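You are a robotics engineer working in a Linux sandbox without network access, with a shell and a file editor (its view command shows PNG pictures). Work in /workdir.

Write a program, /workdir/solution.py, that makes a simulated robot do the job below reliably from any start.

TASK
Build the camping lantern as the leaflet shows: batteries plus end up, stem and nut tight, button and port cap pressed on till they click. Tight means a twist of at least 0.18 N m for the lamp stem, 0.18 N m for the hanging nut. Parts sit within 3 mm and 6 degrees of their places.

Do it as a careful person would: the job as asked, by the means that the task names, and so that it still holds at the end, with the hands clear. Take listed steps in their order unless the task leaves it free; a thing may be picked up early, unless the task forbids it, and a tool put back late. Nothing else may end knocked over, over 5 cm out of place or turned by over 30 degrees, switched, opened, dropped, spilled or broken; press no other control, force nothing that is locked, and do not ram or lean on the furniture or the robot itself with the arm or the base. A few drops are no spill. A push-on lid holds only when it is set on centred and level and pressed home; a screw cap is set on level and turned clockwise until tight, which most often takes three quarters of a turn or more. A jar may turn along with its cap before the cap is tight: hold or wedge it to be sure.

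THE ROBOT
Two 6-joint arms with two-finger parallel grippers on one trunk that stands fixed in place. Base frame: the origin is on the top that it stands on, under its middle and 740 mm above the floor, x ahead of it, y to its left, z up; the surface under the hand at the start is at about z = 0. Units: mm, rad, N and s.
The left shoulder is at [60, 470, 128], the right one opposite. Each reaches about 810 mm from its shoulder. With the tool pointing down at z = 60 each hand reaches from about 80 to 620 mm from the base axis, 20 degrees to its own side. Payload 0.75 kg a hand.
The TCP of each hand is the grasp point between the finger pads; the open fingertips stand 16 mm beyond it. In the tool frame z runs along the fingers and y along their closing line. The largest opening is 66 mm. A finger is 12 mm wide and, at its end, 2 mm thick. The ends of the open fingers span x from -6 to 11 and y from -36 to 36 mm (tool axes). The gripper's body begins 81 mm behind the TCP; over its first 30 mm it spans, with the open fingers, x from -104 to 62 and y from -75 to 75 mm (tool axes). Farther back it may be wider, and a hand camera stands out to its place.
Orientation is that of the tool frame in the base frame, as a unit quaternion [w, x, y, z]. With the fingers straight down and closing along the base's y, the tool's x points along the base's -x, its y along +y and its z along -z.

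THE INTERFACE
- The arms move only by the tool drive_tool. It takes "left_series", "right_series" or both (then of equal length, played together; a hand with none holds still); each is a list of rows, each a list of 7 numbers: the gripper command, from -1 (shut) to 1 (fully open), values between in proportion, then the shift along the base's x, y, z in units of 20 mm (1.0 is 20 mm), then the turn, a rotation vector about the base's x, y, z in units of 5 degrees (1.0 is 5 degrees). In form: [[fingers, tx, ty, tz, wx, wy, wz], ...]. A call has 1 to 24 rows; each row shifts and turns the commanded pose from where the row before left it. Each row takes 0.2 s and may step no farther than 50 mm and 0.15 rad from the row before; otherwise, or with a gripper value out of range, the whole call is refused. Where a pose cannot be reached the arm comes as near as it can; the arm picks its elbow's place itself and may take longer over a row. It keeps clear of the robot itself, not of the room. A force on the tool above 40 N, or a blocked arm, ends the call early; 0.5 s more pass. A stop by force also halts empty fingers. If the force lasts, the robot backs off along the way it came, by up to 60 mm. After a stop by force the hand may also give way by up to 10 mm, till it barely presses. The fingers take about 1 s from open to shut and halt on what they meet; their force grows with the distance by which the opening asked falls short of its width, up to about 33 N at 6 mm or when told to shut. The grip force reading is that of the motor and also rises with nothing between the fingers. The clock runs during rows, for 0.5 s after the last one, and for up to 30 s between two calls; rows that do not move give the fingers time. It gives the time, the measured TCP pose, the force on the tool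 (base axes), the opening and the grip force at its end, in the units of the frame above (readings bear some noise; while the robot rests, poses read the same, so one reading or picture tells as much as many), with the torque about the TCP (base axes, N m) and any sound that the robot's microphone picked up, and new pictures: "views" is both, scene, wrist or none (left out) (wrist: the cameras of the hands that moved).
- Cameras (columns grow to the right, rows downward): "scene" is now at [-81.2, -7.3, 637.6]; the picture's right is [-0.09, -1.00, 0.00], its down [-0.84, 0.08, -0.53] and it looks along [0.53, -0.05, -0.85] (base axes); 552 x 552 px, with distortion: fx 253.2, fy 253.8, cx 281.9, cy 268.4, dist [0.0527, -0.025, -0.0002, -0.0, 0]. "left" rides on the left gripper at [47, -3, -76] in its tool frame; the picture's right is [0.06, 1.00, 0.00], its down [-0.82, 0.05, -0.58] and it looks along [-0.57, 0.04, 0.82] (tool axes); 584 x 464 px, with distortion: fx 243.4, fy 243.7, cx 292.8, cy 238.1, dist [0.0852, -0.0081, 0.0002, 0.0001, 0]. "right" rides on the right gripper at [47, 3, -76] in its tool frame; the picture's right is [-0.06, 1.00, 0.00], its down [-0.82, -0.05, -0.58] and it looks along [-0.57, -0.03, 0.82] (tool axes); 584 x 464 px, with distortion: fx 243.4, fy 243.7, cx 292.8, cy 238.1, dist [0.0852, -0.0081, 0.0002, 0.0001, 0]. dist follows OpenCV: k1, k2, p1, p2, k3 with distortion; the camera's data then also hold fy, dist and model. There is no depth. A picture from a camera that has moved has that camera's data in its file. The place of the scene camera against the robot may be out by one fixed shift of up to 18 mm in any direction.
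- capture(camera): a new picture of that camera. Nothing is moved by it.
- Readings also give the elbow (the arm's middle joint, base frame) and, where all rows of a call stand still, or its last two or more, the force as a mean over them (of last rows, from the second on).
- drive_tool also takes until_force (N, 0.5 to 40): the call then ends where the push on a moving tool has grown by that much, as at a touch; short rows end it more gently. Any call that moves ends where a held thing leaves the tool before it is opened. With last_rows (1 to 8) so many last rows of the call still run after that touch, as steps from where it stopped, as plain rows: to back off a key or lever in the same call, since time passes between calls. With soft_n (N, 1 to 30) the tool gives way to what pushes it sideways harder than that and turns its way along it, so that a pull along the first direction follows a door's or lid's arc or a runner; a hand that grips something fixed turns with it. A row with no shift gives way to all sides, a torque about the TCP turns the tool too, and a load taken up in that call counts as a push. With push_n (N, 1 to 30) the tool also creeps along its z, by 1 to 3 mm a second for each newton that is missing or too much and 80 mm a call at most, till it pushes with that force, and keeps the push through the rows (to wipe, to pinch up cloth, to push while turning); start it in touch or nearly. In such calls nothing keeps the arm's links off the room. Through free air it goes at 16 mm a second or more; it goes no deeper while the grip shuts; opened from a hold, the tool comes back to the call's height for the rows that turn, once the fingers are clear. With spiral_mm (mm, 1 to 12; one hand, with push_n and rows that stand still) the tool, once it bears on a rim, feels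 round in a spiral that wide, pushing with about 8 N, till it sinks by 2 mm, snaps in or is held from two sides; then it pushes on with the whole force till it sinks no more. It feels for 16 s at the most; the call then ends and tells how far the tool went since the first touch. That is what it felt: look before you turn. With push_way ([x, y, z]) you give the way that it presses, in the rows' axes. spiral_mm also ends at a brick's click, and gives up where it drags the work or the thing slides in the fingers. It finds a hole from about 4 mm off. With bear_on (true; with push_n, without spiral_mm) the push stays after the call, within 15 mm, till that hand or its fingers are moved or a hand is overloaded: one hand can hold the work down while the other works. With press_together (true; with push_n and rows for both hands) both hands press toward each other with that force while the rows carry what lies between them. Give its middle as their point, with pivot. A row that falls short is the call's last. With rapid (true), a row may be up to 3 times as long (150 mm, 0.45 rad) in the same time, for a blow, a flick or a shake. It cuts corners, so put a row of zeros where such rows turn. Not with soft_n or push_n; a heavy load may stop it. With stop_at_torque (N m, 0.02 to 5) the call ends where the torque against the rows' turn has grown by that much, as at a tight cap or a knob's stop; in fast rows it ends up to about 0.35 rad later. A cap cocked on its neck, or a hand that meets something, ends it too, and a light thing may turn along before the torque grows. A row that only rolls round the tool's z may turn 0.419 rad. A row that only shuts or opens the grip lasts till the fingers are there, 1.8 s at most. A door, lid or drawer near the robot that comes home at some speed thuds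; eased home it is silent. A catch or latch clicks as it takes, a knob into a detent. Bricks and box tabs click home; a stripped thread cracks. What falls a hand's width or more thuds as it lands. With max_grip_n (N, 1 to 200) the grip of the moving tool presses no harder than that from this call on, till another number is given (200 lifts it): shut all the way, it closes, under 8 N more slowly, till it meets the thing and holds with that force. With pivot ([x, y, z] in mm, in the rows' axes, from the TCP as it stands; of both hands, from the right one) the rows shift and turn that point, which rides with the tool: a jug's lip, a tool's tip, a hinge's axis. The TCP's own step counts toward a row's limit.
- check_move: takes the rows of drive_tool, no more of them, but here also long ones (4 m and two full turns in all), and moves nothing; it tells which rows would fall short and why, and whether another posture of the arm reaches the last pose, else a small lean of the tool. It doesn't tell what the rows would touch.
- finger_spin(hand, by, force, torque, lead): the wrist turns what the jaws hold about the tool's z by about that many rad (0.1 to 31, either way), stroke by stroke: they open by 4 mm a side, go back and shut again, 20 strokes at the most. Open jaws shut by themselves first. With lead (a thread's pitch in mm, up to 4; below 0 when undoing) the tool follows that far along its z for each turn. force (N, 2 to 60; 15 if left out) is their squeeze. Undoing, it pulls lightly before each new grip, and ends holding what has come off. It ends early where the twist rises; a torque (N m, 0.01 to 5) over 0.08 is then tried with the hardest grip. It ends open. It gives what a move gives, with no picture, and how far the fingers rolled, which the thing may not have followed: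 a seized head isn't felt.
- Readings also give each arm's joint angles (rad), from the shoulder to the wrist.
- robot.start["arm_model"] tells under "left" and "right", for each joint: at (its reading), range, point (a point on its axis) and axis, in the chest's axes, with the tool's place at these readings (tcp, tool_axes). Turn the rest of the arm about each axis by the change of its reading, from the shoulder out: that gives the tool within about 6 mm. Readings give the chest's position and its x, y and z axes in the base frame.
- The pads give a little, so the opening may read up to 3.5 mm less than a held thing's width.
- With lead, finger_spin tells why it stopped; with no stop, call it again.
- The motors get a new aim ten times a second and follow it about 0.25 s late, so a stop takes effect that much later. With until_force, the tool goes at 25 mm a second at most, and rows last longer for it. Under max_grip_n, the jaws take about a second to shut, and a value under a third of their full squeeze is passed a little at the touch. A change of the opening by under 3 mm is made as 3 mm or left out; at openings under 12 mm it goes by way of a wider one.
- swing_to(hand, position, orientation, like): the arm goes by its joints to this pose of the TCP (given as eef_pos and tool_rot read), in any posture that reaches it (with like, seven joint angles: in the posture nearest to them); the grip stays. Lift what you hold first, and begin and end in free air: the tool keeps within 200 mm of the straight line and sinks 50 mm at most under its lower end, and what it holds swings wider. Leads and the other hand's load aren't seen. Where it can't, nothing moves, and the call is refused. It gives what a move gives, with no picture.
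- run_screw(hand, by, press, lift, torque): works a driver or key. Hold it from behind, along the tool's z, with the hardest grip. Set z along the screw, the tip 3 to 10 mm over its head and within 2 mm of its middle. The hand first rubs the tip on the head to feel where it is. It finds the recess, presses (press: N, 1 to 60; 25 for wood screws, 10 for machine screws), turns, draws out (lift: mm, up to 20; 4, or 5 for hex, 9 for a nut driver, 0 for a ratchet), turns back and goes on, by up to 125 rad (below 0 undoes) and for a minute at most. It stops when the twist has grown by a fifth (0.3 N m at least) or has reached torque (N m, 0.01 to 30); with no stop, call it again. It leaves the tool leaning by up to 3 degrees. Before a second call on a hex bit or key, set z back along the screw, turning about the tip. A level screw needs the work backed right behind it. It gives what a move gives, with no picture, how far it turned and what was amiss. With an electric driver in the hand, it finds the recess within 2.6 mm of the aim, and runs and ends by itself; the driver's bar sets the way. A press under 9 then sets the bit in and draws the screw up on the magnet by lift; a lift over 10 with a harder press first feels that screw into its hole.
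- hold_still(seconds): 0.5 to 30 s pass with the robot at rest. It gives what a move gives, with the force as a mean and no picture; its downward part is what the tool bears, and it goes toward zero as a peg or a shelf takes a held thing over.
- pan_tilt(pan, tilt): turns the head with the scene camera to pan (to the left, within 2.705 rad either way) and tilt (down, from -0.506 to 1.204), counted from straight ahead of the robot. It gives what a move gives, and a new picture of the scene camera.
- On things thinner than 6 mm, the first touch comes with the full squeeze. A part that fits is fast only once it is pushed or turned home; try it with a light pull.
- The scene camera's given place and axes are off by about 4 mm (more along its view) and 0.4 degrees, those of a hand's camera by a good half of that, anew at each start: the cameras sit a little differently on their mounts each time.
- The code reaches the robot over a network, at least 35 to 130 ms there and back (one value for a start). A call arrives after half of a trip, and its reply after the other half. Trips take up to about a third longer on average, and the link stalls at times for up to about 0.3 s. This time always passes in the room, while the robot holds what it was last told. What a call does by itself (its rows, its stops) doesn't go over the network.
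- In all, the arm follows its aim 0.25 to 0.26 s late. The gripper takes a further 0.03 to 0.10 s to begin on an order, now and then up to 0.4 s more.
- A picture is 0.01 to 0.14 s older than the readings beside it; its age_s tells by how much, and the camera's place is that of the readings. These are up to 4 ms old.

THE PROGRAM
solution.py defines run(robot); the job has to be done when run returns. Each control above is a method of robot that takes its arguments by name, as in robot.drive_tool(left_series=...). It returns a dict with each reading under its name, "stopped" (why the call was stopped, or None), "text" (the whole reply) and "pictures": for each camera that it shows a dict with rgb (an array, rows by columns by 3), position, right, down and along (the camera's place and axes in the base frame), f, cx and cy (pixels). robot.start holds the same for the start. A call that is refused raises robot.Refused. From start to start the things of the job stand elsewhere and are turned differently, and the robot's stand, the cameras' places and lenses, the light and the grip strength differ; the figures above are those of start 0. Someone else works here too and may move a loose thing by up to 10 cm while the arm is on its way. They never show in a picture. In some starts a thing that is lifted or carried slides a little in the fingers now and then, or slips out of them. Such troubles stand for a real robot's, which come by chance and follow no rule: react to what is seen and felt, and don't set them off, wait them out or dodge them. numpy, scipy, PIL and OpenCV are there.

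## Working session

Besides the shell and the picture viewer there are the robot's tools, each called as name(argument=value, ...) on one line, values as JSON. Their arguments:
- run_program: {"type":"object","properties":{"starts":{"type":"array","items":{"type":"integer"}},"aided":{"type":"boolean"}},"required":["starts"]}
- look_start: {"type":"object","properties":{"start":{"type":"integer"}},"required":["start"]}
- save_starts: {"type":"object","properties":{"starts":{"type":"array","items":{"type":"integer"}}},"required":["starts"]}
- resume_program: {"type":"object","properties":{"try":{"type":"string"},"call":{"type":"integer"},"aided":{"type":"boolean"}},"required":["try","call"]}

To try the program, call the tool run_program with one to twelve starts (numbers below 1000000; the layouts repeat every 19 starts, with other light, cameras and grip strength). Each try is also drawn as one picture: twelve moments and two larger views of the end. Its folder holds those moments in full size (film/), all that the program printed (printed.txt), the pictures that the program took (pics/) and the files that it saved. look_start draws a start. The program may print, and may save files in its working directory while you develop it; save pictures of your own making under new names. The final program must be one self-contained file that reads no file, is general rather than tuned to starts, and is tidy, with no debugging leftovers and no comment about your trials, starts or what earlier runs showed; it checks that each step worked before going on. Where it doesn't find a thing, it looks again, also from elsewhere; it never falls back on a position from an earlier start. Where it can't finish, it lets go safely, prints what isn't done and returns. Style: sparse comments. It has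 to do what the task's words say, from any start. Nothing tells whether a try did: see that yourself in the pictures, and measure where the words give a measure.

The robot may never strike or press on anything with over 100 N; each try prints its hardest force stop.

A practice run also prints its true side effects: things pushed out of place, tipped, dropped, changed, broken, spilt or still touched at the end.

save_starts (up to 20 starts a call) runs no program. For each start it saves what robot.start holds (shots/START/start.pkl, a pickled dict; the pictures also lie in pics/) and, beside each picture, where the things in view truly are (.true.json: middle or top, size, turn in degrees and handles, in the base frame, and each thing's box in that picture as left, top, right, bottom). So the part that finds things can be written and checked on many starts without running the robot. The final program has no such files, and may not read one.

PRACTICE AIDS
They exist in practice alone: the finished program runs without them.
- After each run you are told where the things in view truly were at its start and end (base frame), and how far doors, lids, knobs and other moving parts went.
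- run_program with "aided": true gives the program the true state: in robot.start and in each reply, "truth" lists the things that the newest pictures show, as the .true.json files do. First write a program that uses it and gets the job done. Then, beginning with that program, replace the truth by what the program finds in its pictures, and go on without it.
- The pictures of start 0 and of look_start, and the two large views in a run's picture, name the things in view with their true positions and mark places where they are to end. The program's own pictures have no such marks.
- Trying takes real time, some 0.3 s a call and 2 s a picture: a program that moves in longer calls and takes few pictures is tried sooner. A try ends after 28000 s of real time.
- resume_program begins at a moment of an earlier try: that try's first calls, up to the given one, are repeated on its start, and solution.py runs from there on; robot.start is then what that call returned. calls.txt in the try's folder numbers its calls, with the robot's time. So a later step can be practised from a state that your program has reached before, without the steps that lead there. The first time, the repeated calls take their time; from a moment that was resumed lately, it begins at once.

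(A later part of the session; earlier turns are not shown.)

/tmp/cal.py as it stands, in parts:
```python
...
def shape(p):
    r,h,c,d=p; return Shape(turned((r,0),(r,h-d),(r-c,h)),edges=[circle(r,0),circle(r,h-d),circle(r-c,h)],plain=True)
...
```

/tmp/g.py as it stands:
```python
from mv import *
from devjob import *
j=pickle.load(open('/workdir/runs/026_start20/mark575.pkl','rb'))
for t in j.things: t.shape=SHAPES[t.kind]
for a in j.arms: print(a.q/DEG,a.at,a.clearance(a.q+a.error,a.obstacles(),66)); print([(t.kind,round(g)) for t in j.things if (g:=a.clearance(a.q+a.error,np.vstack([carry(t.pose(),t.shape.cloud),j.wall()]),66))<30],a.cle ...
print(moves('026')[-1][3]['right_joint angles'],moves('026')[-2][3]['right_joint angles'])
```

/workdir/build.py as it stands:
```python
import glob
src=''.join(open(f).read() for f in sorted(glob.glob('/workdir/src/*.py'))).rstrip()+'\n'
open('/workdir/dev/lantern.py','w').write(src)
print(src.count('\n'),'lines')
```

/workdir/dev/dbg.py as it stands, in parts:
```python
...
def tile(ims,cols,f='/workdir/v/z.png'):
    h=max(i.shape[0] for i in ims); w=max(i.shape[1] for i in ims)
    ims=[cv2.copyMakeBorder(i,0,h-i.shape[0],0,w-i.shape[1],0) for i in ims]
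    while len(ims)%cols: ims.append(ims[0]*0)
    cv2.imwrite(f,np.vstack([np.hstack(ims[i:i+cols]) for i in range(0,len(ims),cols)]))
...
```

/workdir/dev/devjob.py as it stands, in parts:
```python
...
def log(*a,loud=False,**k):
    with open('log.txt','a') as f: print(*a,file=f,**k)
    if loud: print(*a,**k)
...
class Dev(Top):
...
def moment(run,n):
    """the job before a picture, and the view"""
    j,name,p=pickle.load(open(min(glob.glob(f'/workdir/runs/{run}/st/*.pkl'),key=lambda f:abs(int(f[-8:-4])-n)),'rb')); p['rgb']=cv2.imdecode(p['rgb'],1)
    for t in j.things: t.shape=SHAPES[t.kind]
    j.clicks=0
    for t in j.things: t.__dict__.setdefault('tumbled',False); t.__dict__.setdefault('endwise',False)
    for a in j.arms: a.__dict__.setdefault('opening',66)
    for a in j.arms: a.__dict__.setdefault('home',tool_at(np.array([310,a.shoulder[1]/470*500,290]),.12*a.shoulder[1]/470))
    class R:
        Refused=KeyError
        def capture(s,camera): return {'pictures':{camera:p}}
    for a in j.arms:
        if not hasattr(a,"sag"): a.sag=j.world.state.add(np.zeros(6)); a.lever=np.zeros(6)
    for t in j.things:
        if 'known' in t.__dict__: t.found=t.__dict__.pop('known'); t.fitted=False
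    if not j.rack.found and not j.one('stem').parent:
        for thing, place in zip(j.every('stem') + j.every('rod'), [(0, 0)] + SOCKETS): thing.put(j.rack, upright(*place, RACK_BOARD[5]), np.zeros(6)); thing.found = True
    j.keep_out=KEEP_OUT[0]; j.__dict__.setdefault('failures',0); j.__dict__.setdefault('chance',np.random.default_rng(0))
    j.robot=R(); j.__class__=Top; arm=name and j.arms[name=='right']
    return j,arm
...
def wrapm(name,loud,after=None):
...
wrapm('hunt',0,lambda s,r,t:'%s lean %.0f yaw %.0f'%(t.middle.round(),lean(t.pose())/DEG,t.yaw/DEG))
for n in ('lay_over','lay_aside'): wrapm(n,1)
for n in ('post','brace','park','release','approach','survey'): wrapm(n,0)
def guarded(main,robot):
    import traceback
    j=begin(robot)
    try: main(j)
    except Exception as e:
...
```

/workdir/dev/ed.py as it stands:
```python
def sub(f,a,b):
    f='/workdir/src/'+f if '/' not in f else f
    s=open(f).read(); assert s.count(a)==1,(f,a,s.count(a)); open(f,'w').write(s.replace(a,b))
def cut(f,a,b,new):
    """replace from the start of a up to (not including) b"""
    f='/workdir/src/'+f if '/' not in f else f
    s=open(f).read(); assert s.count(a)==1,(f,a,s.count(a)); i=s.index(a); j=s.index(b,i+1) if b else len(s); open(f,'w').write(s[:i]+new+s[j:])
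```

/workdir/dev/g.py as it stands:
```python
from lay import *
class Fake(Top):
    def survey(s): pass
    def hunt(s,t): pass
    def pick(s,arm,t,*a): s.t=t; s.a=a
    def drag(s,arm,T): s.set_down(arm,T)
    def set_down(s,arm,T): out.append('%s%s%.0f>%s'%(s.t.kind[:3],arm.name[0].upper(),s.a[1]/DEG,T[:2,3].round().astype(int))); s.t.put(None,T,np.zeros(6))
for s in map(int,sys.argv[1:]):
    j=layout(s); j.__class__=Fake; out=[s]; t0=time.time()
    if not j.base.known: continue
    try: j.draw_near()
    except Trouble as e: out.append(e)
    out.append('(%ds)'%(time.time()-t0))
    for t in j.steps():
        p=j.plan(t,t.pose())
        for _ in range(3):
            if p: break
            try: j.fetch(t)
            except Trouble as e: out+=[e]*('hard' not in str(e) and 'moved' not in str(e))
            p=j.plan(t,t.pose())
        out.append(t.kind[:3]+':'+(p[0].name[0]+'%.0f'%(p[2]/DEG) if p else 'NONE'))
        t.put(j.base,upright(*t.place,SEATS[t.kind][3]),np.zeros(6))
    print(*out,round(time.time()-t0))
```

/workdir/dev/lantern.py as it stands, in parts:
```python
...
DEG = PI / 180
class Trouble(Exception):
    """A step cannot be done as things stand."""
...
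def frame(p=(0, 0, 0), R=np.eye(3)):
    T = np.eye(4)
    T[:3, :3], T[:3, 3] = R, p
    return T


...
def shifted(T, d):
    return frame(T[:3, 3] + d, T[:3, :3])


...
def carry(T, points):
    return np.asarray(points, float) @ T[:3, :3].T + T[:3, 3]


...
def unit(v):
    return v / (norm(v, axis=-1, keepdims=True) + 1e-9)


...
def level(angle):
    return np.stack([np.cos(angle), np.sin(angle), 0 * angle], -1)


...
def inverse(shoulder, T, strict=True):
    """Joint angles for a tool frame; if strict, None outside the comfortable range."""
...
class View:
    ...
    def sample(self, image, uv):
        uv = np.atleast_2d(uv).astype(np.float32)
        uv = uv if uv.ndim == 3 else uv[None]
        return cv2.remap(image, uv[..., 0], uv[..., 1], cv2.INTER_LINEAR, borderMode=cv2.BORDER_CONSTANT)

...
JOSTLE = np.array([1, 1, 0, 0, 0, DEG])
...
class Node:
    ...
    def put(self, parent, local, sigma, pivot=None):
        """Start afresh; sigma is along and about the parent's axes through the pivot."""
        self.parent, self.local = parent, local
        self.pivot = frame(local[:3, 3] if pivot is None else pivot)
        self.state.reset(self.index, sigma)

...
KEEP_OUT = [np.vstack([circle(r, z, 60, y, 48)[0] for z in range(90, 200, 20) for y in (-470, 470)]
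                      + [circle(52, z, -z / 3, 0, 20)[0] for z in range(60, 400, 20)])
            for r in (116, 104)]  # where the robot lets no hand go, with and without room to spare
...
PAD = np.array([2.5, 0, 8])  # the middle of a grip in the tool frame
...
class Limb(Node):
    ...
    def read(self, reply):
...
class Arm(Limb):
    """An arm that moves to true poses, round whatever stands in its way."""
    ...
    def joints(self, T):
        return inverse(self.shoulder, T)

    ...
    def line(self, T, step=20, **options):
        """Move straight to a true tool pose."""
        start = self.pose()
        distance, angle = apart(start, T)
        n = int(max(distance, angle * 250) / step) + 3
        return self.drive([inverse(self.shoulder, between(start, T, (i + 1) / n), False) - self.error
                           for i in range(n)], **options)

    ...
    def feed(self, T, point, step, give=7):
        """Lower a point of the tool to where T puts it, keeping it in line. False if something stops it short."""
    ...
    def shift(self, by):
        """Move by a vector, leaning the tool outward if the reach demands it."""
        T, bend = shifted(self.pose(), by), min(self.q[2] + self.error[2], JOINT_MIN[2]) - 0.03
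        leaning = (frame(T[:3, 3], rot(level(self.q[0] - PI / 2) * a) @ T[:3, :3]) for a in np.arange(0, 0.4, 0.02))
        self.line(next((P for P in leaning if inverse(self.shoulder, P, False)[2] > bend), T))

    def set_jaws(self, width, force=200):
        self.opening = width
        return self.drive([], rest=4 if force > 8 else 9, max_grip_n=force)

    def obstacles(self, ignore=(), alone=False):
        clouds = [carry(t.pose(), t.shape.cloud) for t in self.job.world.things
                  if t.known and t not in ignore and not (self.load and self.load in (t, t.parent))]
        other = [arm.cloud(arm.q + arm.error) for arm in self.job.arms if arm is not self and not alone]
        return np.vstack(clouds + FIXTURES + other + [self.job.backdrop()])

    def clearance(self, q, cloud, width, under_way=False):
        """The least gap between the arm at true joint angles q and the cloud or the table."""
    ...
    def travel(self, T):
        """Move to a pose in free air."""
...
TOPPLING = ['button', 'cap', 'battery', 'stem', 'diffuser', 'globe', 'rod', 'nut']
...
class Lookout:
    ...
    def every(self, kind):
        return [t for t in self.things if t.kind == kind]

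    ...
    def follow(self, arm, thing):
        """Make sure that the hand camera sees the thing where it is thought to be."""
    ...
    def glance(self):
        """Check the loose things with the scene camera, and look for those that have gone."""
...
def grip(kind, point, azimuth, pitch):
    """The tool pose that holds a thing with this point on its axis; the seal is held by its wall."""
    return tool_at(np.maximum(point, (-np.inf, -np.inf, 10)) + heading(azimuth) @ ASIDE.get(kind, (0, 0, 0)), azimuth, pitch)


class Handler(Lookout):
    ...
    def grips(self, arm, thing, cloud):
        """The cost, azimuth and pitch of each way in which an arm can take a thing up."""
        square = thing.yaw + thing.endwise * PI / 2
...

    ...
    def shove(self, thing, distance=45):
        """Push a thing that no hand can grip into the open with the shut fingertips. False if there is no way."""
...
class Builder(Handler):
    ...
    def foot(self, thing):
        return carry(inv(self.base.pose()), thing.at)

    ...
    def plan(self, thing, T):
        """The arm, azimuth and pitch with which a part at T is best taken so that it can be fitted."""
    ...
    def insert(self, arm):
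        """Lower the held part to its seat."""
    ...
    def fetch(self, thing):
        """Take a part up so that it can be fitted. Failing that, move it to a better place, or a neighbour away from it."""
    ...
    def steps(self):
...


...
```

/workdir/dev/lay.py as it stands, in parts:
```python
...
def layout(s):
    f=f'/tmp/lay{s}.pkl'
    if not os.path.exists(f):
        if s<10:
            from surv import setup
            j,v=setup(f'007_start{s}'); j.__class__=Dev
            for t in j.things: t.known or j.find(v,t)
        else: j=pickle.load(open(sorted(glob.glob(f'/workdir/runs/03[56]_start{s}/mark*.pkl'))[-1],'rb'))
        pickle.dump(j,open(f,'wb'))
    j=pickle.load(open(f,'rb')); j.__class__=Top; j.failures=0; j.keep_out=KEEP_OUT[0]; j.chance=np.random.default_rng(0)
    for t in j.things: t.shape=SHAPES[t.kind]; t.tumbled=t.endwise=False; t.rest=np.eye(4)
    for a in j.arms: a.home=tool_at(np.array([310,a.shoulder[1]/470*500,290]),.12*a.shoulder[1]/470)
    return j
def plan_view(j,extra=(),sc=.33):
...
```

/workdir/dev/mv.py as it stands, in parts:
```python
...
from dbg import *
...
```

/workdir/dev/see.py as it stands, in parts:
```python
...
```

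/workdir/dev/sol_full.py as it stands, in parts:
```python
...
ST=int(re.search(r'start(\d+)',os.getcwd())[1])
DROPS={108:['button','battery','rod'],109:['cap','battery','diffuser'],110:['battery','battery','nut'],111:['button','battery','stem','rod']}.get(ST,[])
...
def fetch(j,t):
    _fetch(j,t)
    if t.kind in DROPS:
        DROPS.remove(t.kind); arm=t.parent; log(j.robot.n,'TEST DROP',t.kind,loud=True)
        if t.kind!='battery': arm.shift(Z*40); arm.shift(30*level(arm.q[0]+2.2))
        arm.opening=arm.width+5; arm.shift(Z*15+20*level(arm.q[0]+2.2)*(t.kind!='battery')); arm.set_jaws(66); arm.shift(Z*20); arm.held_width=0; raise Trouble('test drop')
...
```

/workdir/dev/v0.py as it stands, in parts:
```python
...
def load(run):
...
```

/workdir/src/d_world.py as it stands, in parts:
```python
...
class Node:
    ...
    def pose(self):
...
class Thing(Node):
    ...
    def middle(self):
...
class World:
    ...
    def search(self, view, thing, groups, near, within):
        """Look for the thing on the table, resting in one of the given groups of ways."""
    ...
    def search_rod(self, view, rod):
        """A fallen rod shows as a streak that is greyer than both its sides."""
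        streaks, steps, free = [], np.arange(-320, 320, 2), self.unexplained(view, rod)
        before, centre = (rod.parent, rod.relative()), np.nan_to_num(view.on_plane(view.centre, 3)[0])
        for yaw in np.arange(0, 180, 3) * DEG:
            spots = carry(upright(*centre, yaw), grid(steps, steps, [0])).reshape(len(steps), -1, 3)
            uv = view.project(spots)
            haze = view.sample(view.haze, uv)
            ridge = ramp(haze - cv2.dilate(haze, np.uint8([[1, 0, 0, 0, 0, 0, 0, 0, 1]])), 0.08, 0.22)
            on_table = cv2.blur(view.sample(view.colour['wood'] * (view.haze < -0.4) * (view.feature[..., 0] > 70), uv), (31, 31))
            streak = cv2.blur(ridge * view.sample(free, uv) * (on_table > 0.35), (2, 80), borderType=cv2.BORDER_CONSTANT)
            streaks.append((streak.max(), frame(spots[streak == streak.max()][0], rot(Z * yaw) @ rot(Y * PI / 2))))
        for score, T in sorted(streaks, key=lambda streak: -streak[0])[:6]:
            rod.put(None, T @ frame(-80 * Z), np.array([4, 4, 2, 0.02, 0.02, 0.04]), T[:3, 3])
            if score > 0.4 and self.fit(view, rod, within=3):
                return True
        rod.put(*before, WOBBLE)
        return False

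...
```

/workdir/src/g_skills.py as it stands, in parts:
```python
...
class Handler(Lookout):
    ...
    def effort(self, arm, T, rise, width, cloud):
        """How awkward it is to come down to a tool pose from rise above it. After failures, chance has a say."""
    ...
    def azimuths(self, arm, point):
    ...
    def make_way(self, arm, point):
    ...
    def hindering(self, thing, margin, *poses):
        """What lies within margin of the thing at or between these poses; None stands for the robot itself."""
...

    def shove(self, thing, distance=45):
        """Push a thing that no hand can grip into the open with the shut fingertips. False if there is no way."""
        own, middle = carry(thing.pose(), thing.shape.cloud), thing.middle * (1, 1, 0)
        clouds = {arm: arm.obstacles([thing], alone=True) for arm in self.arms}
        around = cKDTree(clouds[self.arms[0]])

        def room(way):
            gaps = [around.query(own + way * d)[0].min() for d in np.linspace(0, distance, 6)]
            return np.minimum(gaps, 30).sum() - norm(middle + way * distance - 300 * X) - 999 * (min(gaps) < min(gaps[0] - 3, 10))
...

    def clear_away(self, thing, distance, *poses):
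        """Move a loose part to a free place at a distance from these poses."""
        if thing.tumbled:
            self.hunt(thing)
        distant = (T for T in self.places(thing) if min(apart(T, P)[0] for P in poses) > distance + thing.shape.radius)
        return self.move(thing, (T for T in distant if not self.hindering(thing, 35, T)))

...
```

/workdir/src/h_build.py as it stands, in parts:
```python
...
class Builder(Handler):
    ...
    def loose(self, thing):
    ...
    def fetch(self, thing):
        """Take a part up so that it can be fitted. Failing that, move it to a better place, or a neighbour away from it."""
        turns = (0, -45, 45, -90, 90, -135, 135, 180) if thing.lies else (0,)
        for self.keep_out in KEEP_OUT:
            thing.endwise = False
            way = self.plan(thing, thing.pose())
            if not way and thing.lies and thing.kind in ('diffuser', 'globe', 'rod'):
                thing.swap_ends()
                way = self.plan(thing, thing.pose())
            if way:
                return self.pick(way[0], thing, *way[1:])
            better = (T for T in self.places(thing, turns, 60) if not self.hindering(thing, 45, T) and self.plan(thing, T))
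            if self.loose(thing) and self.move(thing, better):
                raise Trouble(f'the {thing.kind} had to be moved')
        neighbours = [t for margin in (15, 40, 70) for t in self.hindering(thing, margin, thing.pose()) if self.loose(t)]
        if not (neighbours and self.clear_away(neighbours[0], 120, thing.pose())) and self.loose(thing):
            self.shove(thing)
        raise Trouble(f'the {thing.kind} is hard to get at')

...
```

```bash
cd /workdir/dev; python - <<'EOF'
from ed import *
sub('d_world.py','''            on_table = cv2.blur(view.sample(view.colour['wood'] * (view.haze < -0.4) * (view.feature[..., 0] > 70), uv), (31, 31))
            streak = cv2.blur(ridge * view.sample(free, uv) * (on_table > 0.35), (2, 80), borderType=cv2.BORDER_CONSTANT)
''','''            on_table = (cv2.blur(view.sample(wood, uv), (31, 31)) > 0.35) & (abs(spots).max(2) < 700)
            streak = cv2.blur(ridge * view.sample(free, uv) * on_table, (2, 80), borderType=cv2.BORDER_CONSTANT)
''')
sub('d_world.py','''        for yaw in np.arange(0, 180, 3) * DEG:
''','''        wood = view.colour['wood'] * (view.haze < -0.4) * (view.feature[..., 0] > 70)
        for yaw in np.arange(0, 180, 3) * DEG:
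''')
EOF
cd /workdir; python build.py; cd dev; for r in 040_start53 040_start111 040_start37 039_start29; do grep -m1 "hard to get\|no rod\|TROUBLE.*plan" ../runs/$r/log.txt; done; tail -3 ../runs/039_start29/log.txt
cat > /tmp/t2.py <<'EOF'
import sys; sys.path.insert(0,'/workdir/dev')
from lay import *
import re
ims=[]
for run,kind in (('040_start53','cap'),('040_start111','battery'),('040_start37','nut')):
    j,arm=moment(run,9999); t=[t for t in j.every(kind) if not t.fitted][0]
    j.follow=lambda *a:0; j.make_way=lambda *a:0; j.failures=0
    P=[]
    def rec(s,T,*a,**k): P.append((s.name,T))
    Arm.travel=Arm.feed=Arm.line=rec; Arm.set_jaws=Arm.shift=lambda *a:0
    for it in range(3):
        t.endwise=False; o=[j.plan(t,t.pose()) is not None]
        for t.endwise in (False,t.lies): o.append(sum(len(list(j.grips(a,t,a.obstacles([t],alone=True)))) for a in j.arms))
        t.endwise=False
        print(run,t.middle.round(),round(t.yaw/DEG),t.lies,o)
        if o[0] or o[1]: break
        j.keep_out=KEEP_OUT[1]; t0=time.time(); print(j.shove(t),round(time.time()-t0,1),[(n,carry(T,PAD).round(),T[:3,2].round(2)) for n,T in P[-2:]])
    ims.append(plan_view(j))
tile(ims,3)
EOF
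python /tmp/t2.py
```

```text
1981 lines
330 install cap TROUBLE the cap is hard to get at
244 install battery TROUBLE the battery is hard to get at
1283 install nut TROUBLE the nut is hard to get at
733 install rod TROUBLE the rod was hard to get at
778 park l
780 park l 
END 780
040_start53 [248. 130.   8.] 0 False [False, 0, 0]
False 5.9 []
040_start53 [248. 130.   8.] 0 False [False, 0, 0]
False 6.1 []
040_start53 [248. 130.   8.] 0 False [False, 0, 0]
False 6.0 []
040_start111 [187. 469.  13.] 130 True [False, 0, 0]
False 2.8 []
040_start111 [187. 469.  13.] 130 True [False, 0, 2]
False 2.7 []
040_start111 [187. 469.  13.] 130 True [False, 0, 2]
False 2.7 []
040_start37 [ 647. -161.   16.] -73 True [False, 0, 10]
True 0.1 [('right', array([ 677., -178.,    9.]), array([ 0.37,  0.67, -0.64])), ('right', array([ 630., -151.,   10.]), array([ 0.37,  0.67, -0.64]))]
040_start37 [ 608. -138.   16.] -73 True [False, 3, 0]
```

```bash
cd /workdir/dev; cat > /tmp/t3.py <<'EOF'
import sys; sys.path.insert(0,'/workdir/dev')
from lay import *
j,arm=moment('040_start53',9999); t=j.one('cap'); print(j.foot(t),j.base.at,j.base.yaw/DEG)
print([ (o.kind,o.at.round()) for o in j.things if o.known and norm((o.at-t.at)[:2])<130])
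EOF
python /tmp/t3.py
```

```text
[ 47.22 -76.85   0.  ] [242.88  39.76  -0.  ] 145.43084914905847
[('base', array([243.,  40.,  -0.])), ('diffuser', array([147., 202.,   0.])), ('button', array([306., 100.,  41.]))]
```

View /workdir/v/z.png

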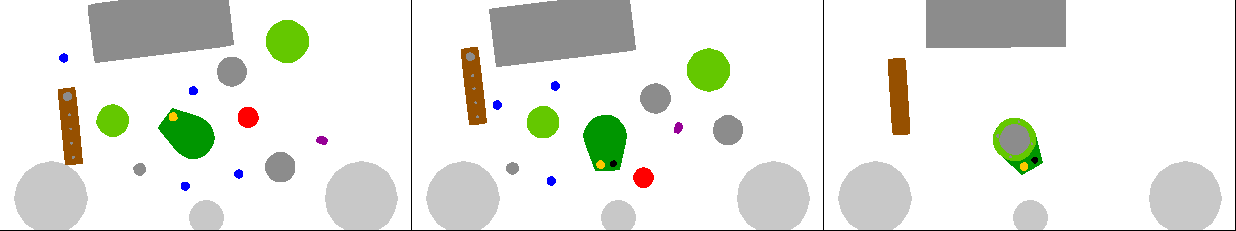

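```bash
cd /workdir/dev; cat > /tmp/t3.py <<'EOF'
import sys; sys.path.insert(0,'/workdir/dev'); sys.path.insert(0,'/tmp')
from lay import *
from nf import why
j,arm=moment('040_start111',9999); arm=j.arms[0]; j.keep_out=KEEP_OUT[1]
for x in (175,190):
  for a in (0,30,60,90,120,150,165):
    o=[]
    for p in range(-60,61,15):
        T=grip(None,np.array([x,470.,0]),a*DEG,p*DEG); q=inverse(arm.shoulder,T,False); bad=np.nonzero((q<JOINT_MIN)|(q>JOINT_MAX))[0]
        o.append('%6s'%('j%d'%bad[0] if len(bad) else '%.0f'%arm.clearance(q,np.vstack(FIXTURES),0)))
    print(x,'%3d'%a,*o)
EOF
python /tmp/t3.py; python - <<'EOF'
import pickle
s=pickle.load(open('/workdir/shots/0/start.pkl','rb'))
m=s['arm_model']['left']; print({k:v['range'] for k,v in m.items() if isinstance(v,dict) and 'range' in v} or m)
EOF
```

```text
175   0    -58    -15      0      0     j2     j2     j2     j0     j0
175  30    -58    -15      0      0     j2     j2     j2     j2     j2
175  60    -58    -15      0      0     j2     j2     j2     j2     j2
175  90    -58    -15      0     j2     j2     j2      0      0     j5
175 120     j2     j2     j2     j2     j2      0      0      0     j5
175 150     j2     j2     j2     j2     j2      0     j5     j5     j5
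175 165     j2     j2     j2     j2     j2     j5     j5     j5     j5
190   0    -58    -15     11      0     j2     j2     j2     j0     j0
190  30    -58    -15      5      0     j2     j2     j2     j2     j2
190  60    -58    -15      2      0     j2     j2     j2     j2     j2
190  90    -58    -15      0      0     j2      0      0      0     j5
190 120    -58     j2     j2     j2     j2      0      0      0     j5
190 150     j2     j2     j2     j2     j2      0      0     j5     j5
190 165     j2     j2     j2     j2     j2     j5     j5     j5     j5
{'at': [0.89291, 0.20525, 0.0, 1.31912, 0.00052, 1.63415, 0.88698], 'range': [[-3.05433, 3.05433], [-1.81514, 1.22173], [0.0, 0.0], [0.03491, 3.10669], [-3.05433, 3.05433], [-1.8326, 2.19911], [-3.05433, 3.05433]], 'point': [[60.0, 470.0, -48.0], [60.0, 470.0, 0.0], [60.0, 470.0, 0.0], [134.9, 376.9, 281.6], [260.2, 221.3, 290.8], [322.9, 143.5, 295.5], [321.7, 144.9, 190.7]], 'axis': [[0.0, 0.0, -1.0], [0.7789, 0.6271, 0.0], [0.0, 0.0, 0.0], [0.7789, 0.6271, 0.0], [-0.6265, 0.7781, -0.0463], [0.7789, 0.6271, -0.0004], [0.0111, -0.013, 0.9999]], 'slides': [False, False, False, False, False, False, False], 'tcp': [320.7, 146.1, 95.8], 'tool_axes': [[-0.9999, 0.0052, 0.0103], [0.0053, 0.9999, 0.013], [-0.0103, 0.013, -0.9999]]}
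```

```bash
cd /workdir/dev; python - <<'EOF'
from ed import *
G='g_skills.py'
cut(G,'    def shove(self','    def clear_away','''    def shoves(self, thing, distance):
        """The ways to push a thing into the open with the shut fingertips: an arm and its poses at start and end."""
        own, middle = carry(thing.pose(), thing.shape.cloud), thing.middle * (1, 1, 0)
        clouds = {arm: arm.obstacles([thing], alone=True) for arm in self.arms}
        around = cKDTree(clouds[self.arms[0]])

        def room(way):
            return np.minimum([around.query(own + way * d)[0].min() for d in np.linspace(0, distance, 6)], 30)
        ways = [way for way in level(np.arange(0, 360, 15) * DEG) if room(way).min() > min(room(way)[0] - 4, 10)]
        for way in sorted(ways, key=lambda way: norm(middle + way * distance - 300 * X) - room(way).sum()):
            rear = middle + way * ((own - middle) @ way).min() + 4 * Z
            for pitch, arm in itertools.product(np.radians([0, 25, -15, -30, 50, -40]), self.arms):
                for R in (heading(azimuth, pitch) for azimuth in self.azimuths(arm, middle)):
                    start, end = (frame(rear + way * d - R @ (3, 0, 14), R) for d in (-12, distance - 5))
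                    if self.effort(arm, start, 50, 0, np.vstack([clouds[arm], own])) < np.inf \\
                            and self.effort(arm, end, 50, 0, clouds[arm]) < np.inf:
                        yield arm, start, end

    def shove(self, thing, distance=45):
        for arm, start, end in itertools.islice(self.shoves(thing, distance), 1):
            was = thing.middle
            self.make_way(arm, was)
            arm.opening = 20
            arm.travel(shifted(start, Z * 50))
            self.follow(arm, thing)
            arm.set_jaws(0)
            arm.feed(shifted(start, thing.middle - was), PAD, 12)
            thing.tumbled = True
            arm.line(shifted(end, thing.middle - was), step=3)
            arm.shift(Z * 50)
            thing.put(None, shifted(thing.pose(), unit((end - start)[:3, 3]) * distance), 10 * JOSTLE)

''')
EOF
cd /workdir; python build.py; cd dev; sed -i 's/^    P=\[\]/    P=[]; t.found=True/' /tmp/t2.py; python /tmp/t2.py
```

```text
1979 lines
040_start53 [248. 130.   8.] 0 False [False, 0, 0]
None 12.7 []
040_start53 [248. 130.   8.] 0 False [False, 0, 0]
None 12.4 []
040_start53 [248. 130.   8.] 0 False [False, 0, 0]
None 12.5 []
040_start111 [187. 469.  13.] 130 True [False, 0, 0]
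None 1.8 [('left', array([190., 509.,   9.]), array([-0.47, -0.16, -0.87])), ('left', array([190., 457.,   9.]), array([-0.47, -0.16, -0.87]))]
040_start111 [187. 424.  13.] 130 True [False, 0, 0]
None 1.7 [('left', array([199., 461.,   9.]), array([-0.42, -0.28, -0.87])), ('left', array([186., 411.,   9.]), array([-0.42, -0.28, -0.87]))]
040_start111 [175. 381.  13.] 130 True [False, 0, 0]
None 2.3 [('left', array([199., 461.,   9.]), array([-0.42, -0.28, -0.87])), ('left', array([186., 411.,   9.]), array([-0.42, -0.28, -0.87]))]
040_start37 [ 647. -161.   16.] -73 True [False, 0, 10]
None 0.1 [('right', array([ 671., -179.,    8.]), array([ 0.19,  0.74, -0.64])), ('right', array([ 626., -153.,    8.]), array([ 0.19,  0.74, -0.64]))]
040_start37 [ 608. -138.   16.] -73 True [False, 3, 0]
```

```bash
cd /workdir/dev; cat > /tmp/t3.py <<'EOF'
import sys; sys.path.insert(0,'/workdir/dev'); sys.path.insert(0,'/tmp')
from lay import *
from nf import why
j,arm=moment('040_start53',9999); t=j.one('cap'); t.found=True; arm=j.arms[0]
own, middle = carry(t.pose(), t.shape.cloud), t.middle * (1, 1, 0); cl=arm.obstacles([t],alone=True); around=cKDTree(cl)
for ang in range(30,121,15):
    way=level(np.array(ang*DEG)); rear=middle + way * ((own - middle) @ way).min() + 4 * Z
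    best=[]
    for p in (0,25,40,50,60,-15,-30,-40):
        for a in j.azimuths(arm,middle):
            R=heading(a,p*DEG); T=frame(rear-12*way-R@(3,0,14),R); q=arm.joints(T)
            if q is not None: best.append((round(arm.clearance(q,np.vstack([cl,own]),0),1),round(j.effort(arm,T,50,0,np.vstack([cl,own])),1),p,round(a/DEG),round(arm.clearance(q,cl,0),1)))
    print(ang,np.round([around.query(own + way * d)[0].min() for d in np.linspace(0, 45, 6)]),*[tuple(map(float,b)) for b in sorted(best)[-2:]])
EOF
python /tmp/t3.py
```

```text
30 [2. 1. 1. 3. 3. 7.] (1.6, inf, -30.0, -200.0, 3.8) (3.6, 8.7, 40.0, -20.0, 4.0)
45 [ 2.  2.  3.  3.  2. 10.] (0.8, inf, -30.0, -200.0, 0.8) (0.8, inf, 40.0, -20.0, 0.8)
60 [ 2.  4.  4.  4.  8. 14.] (0.0, inf, 50.0, 85.0, 0.0) (0.0, inf, 50.0, 100.0, 0.0)
75 [ 2.  6.  8. 11. 15. 22.] (0.0, inf, 50.0, 85.0, 0.0) (0.0, inf, 50.0, 100.0, 0.0)
90 [ 2.  8. 12. 18. 22. 29.] (0.0, inf, 50.0, 85.0, 0.0) (0.0, inf, 50.0, 100.0, 0.0)
105 [ 2.  9. 15. 22. 29. 36.] (0.0, inf, 50.0, 85.0, 0.0) (0.0, inf, 50.0, 100.0, 0.0)
120 [ 2. 10. 19. 26. 34. 42.] (0.0, inf, 50.0, 85.0, 0.0) (0.0, inf, 50.0, 100.0, 0.0)
```

```bash
cd /workdir/dev; python - <<'EOF'
from ed import *
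G='g_skills.py'; H='h_build.py'
cut(G,'    def shove(self','    def clear_away','''    def shove(self, thing, distance=45):
        """Push a thing away from what hems it in. False if there is no way."""
        was, (arm, start, end) = thing.middle, next(self.shoves(thing, distance), [None] * 3)
        if arm:
            self.make_way(arm, was)
            arm.opening = 20
            arm.travel(shifted(start, Z * 50))
            self.follow(arm, thing)
            arm.set_jaws(0)
            arm.feed(shifted(start, thing.middle - was), PAD, 12)
            arm.line(shifted(end, thing.middle - was), step=3)
            way, thing.tumbled = unit((end - start)[:3, 3]), thing.kind in TOPPLING
            thing.put(None, shifted(thing.pose(), way * (distance - 5)), 8 * JOSTLE)
            arm.shift(Z * 50 - 10 * way)
        return bool(arm)

''')
cut(H,'        neighbours = [t for','''        raise Trouble(f'the {thing.kind} is hard''','''        neighbours = [t for margin in (15, 40, 70) for t in self.hindering(thing, margin, thing.pose())]
        nearest = next(filter(self.loose, neighbours), None)
        if not (nearest and self.clear_away(nearest, 120, thing.pose()) or self.loose(thing) and self.shove(thing)):
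            if self.base in neighbours:
                self.shove(self.base)
''')
EOF
cd /workdir; python build.py; cd dev; sed -i 's/print(j.shove(t),/print(j.shove(t) or j.shove(j.base),/' /tmp/t2.py; python /tmp/t2.py | head -4
python - <<'EOF'
import glob,re,os
best={}
for d in sorted(glob.glob('/workdir/runs/0[34]*_start*')):
    s=int(re.search(r'start(\d+)',d)[1]); n=len(glob.glob(d+'/st/*.pkl'))
    if n>3: best.setdefault(s%19,[]).append(os.path.basename(d).replace('_start',':')+f'({n})')
for k in sorted(best): print(k,*best[k][-4:])
EOF
```

```text
1983 lines
040_start53 [248. 130.   8.] 0 False [False, 0, 0]
True 12.3 [('left', array([213., 127.,  10.]), array([ 0.,  0., -1.])), ('left', array([239.,  82.,  10.]), array([ 0.,  0., -1.]))]
040_start53 [248. 130.   8.] 0 False [True, 125, 125]
040_start111 [187. 469.  13.] 130 True [False, 0, 0]
0 036:0(12) 037:0(72) 038:19(185)
1 032:20(127) 033:20(156) 034:20(173)
2 036:2(19) 037:2(86) 039:21(398) 040:40(290)
3 037:3(78) 038:22(213)
4 036:4(249) 040:23(278)
5 037:5(17) 038:100(134) 038:24(167)
6 037:6(72) 038:101(142) 039:25(260)
7 037:7(82) 038:102(138) 039:26(218) 040:45(294)
8 038:103(135) 038:27(27) 039:46(298) 040:65(302)
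9 038:28(171) 039:104(318)
10 039:105(66) 039:29(170) 040:48(276)
11 039:106(322) 039:30(273)
12 036:12(245) 038:31(169) 039:107(30)
13 036:13(20) 037:13(17) 038:32(72) 040:108(291)
14 039:33(286) 040:109(311)
15 039:34(250) 040:110(390) 040:53(89)
16 040:111(70)
17 038:36(205) 040:55(118)
18 036:18(14) 037:18(81) 040:37(281)
```

```bash
cd /workdir/dev; cat > /tmp/t4.py <<'EOF'
import sys; sys.path.insert(0,'/workdir/dev')
from devjob import *
import re
R='038:19 034:20 040:40 038:22 040:23 038:24 039:25 040:45 040:65 039:104 040:48 039:30 039:107 040:108 040:109 040:53 040:111 040:55 040:37'.split()
for s,r in enumerate(R):
    run=r.replace(':','_start'); n=int(re.search(r'(\d+) pick',open(f'/workdir/runs/{run}/log.txt').read())[1])
    f=max(int(f[-8:-4]) for f in glob.glob(f'/workdir/runs/{run}/st/*.pkl') if int(f[-8:-4])<=n)
    j,arm=moment(run,f)
    if not arm: j.glance()
    print(s,[t.kind for t in j.things if not t.known],end='; ')
    j.__class__=Dev; pickle.dump(j,open(f'/tmp/lay{s}.pkl','wb'))
EOF
python /tmp/t4.py; sed -i 's/    def hunt(s,t): pass/    def hunt(s,t): pass\n    def shove(s,t): out.append("SHOVE"+t.kind); return False/' g.py; (python g.py 0 1 2 3 4 5 6 7 8 > /tmp/g1.txt &  python g.py 9 10 11 12 13 14 15 16 17 18 > /tmp/g2.txt; wait); echo; cat /tmp/g1.txt /tmp/g2.txt | sed 's/\b[a-z]*:[lr]0 //g'
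```

```text
0 []; 1 []; 2 []; 3 []; 4 []; 5 []; 6 []; 7 []; 8 []; 9 []; 10 []; 11 []; 12 []; 13 []; 14 []; 15 []; 16 []; 17 []; 18 []; 
0 batL0>[130 200] basR10>[250  40] (2s) butR-30>[ 190 -360] but:r-20 bat:r10 bat:l-20 cov:l10 ste:l20 sea:r50 dif:l20 glo:r40 rod:l10 rod:l10 rod:l10 rod:l10 ref:r20 hoo:r30 nut:r-30 16
1 (0s) but:l10 bat:l-20 bat:l-10 ste:l20 sea:r50 dif:l20 glo:r30 rod:l10 rod:l10 rod:l10 rod:l20 ref:l10 hoo:r20 nut:r-30 12
2 batL0>[190 160] basR0>[190 -20] (3s) cap:r-20 bat:l-10 sea:r50 dif:l30 glo:r20 rod:l20 rod:l10 rod:l10 rod:l20 ref:r-10 hoo:r10 nut:r-30 15
3 batR0>[ 130 -180] batL0>[290 180] basR10>[210  20] (4s) bat:r10 bat:l-10 sea:r50 dif:l20 glo:r30 rod:l10 rod:l10 rod:l10 rod:l10 ref:r-20 hoo:r20 nut:r-30 15
4 basR0>[190 -20] (1s) bat:r-10 sea:r50 dif:l20 glo:r20 rod:l20 rod:l10 rod:l10 rod:l20 hoo:r10 nut:r-10 15
5 butR0>[ 230 -140] basL20>[250  40] (2s) bat:r10 bat:l30 ste:l10 sea:r50 dif:l20 glo:r40 rod:l10 rod:l10 rod:l10 rod:l10 ref:r20 hoo:r30 nut:r-10 14
6 basR0>[190 -20] (1s) bat:l-10 cov:l10 sea:r50 dif:l30 glo:r20 rod:l10 rod:l20 rod:l20 rod:l10 ref:r-20 hoo:r10 nutR-20>[ 190 -180] nut:r-30 15
7 batL0>[270 140] seaR0>[ 150 -220] basR0>[190 -20] (4s) sea:r50 dif:l20 glo:r20 rod:l10 rod:l20 rod:l20 rod:l10 ref:r-10 hoo:r10 nut:r-20 16
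8 basR0>[190 -20] (1s) capR-40>[ 250 -360] bat:l20 bat:r30 sea:r50 dif:l20 glo:r30 rod:l10 rod:l10 rod:l20 rod:l20 hoo:r10 nutR0>[ 130 -240] 16
9 batL0>[150 240] basR20>[250  40] (3s) bat:l-10 sea:r50 dif:l20 glo:l40 rod:l10 rod:l10 rod:l10 rod:l10 ref:r20 hoo:r30 nut:r-30 16
10 butL0>[150 180] basR20>[250  40] (3s) cap:r30 bat:l-20 bat:r10 bat:l-20 sea:r50 dif:l20 glo:r40 rod:l10 rod:l10 rod:l10 rod:l10 ref:r40 hoo:r30 nut:r-30 15
11 (0s) but:l10 bat:l-10 sea:r50 dif:l20 glo:r40 rod:l20 rod:l10 rod:l10 rod:l10 ref:l20 hoo:r30 nut:r-30 12
12 basL0>[250  40] (1s) bat:l-20 bat:l-20 sea:r50 dif:l10 glo:r40 rod:l10 rod:l10 rod:l10 rod:l10 ref:r20 hoo:r30 13
13 batL0>[170 200] seaR0>[ 290 -160] basR20>[250  40] (3s) but:r20 cap:r20 bat:l10 sea:r50 dif:l30 glo:r40 rod:l10 rod:l10 rod:l10 rod:l10 ref:r40 hoo:r30 nut:r-30 15
14 batL0>[190 200] basL10>[210  20] (3s) bat:l-10 sea:l50 dif:l20 glo:r30 rod:l10 rod:l10 rod:l10 rod:l10 ref:r10 hoo:r20 nut:r-30 16
15 difL0>[130 180] batL0>[170 240] basL0>[250  40] (4s) but:r20 cap:r20 bat:l10 sea:r50 dif:l20 glo:l40 rod:l10 rod:l10 rod:l10 rod:l30 ref:r40 hoo:r30 17
16 basL0>[250  40] (1s) but:l10 bat:l-10 bat:l-20 bat:l-20 sea:r50 dif:l40 glo:r40 rod:l10 rod:l10 rod:l10 rod:l10 ref:r20 hoo:r30 13
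17 difR0>[ 150 -200] nutR0>[ 230 -240] basR0>[190 -20] (3s) cap:r-10 bat:l-20 bat:l20 sea:r50 dif:r10 glo:r20 rod:l20 rod:l10 rod:l10 rod:l20 hoo:r20 nut:r-30 16
18 basR20>[250  40] (1s) but:r30 cap:r20 ste:l-10 sea:r50 dif:l20 glo:r40 rod:l10 rod:l10 rod:l10 rod:l10 ref:r20 hoo:r30 SHOVEnut SHOVEnut SHOVEnut nut:NONE 13
```

```bash
cd /workdir/dev; cat > /tmp/t5.py <<'EOF'
import sys; sys.path.insert(0,'/workdir/dev')
import g
from g import *
for j in (layout(18),moment('040_start37',9999)[0]):
    j.__class__=Fake; g.out=[]; t=j.one('nut'); t.found=True; j.failures=0; list(j.steps())
    print(t.at.round(),t.yaw/DEG,j.one('leaflet').at)
    for _ in range(2):
        try: j.fetch(t); print('ok',j.a)
        except Trouble as e: print(e,g.out)
EOF
python /tmp/t5.py; python see.py 040_start37 raw nut:60 1283
```

```text
[ 652. -173.   16.] 106.60080930052095 [518.43 102.09  -0.  ]
the nut is hard to get at ['butR30>[ 450 -180]']
the nut is hard to get at ['butR30>[ 450 -180]', 'SHOVEnut']
[ 644. -151.   16.] -73.40416000122696 [518.05 103.72  -0.  ]
the nut had to be moved ['nutR40>[ 430 -180]']
ok (-1.2811442766821353, -0.5235987755982988)
```

View /workdir/v/z.png

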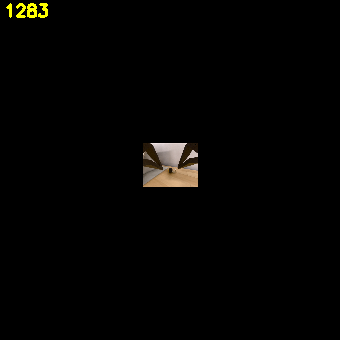

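```bash
cd /workdir/dev; python - <<'EOF'
from ed import *
sub('/workdir/dev/devjob.py',"for n in ('lay_over','lay_aside'): wrapm(n,1)","""for n in ('lay_over','lay_aside'): wrapm(n,1)
wrapm('shove',1,lambda s,r,t,*a:(r,t.at.round()))
_det=Arm.detour
def det(s,*a):
    r=_det(s,*a); log(s.job.robot.n if hasattr(s.job,'robot') and hasattr(s.job.robot,'n') else 0,'detour',s.name[0],r and len(r)); return r
Arm.detour=det""")
cut('/workdir/dev/sol_full.py','DROPS=','    if t.kind in DROPS','''DROPS={}.get(ST,[])
SHOVES={59:['cap','battery','nut'],47:['stem']}.get(ST,[])
_fetch=Dev.fetch
def fetch(j,t):
    if t.kind in SHOVES:
        SHOVES.remove(t.kind); j.shove(t if j.loose(t) else j.base); raise Trouble('test shove')
    _fetch(j,t)
''')
EOF
cp sol_full.py ../solution.py; cp -r ../src /tmp/src_041
```

```text
(no output)
```

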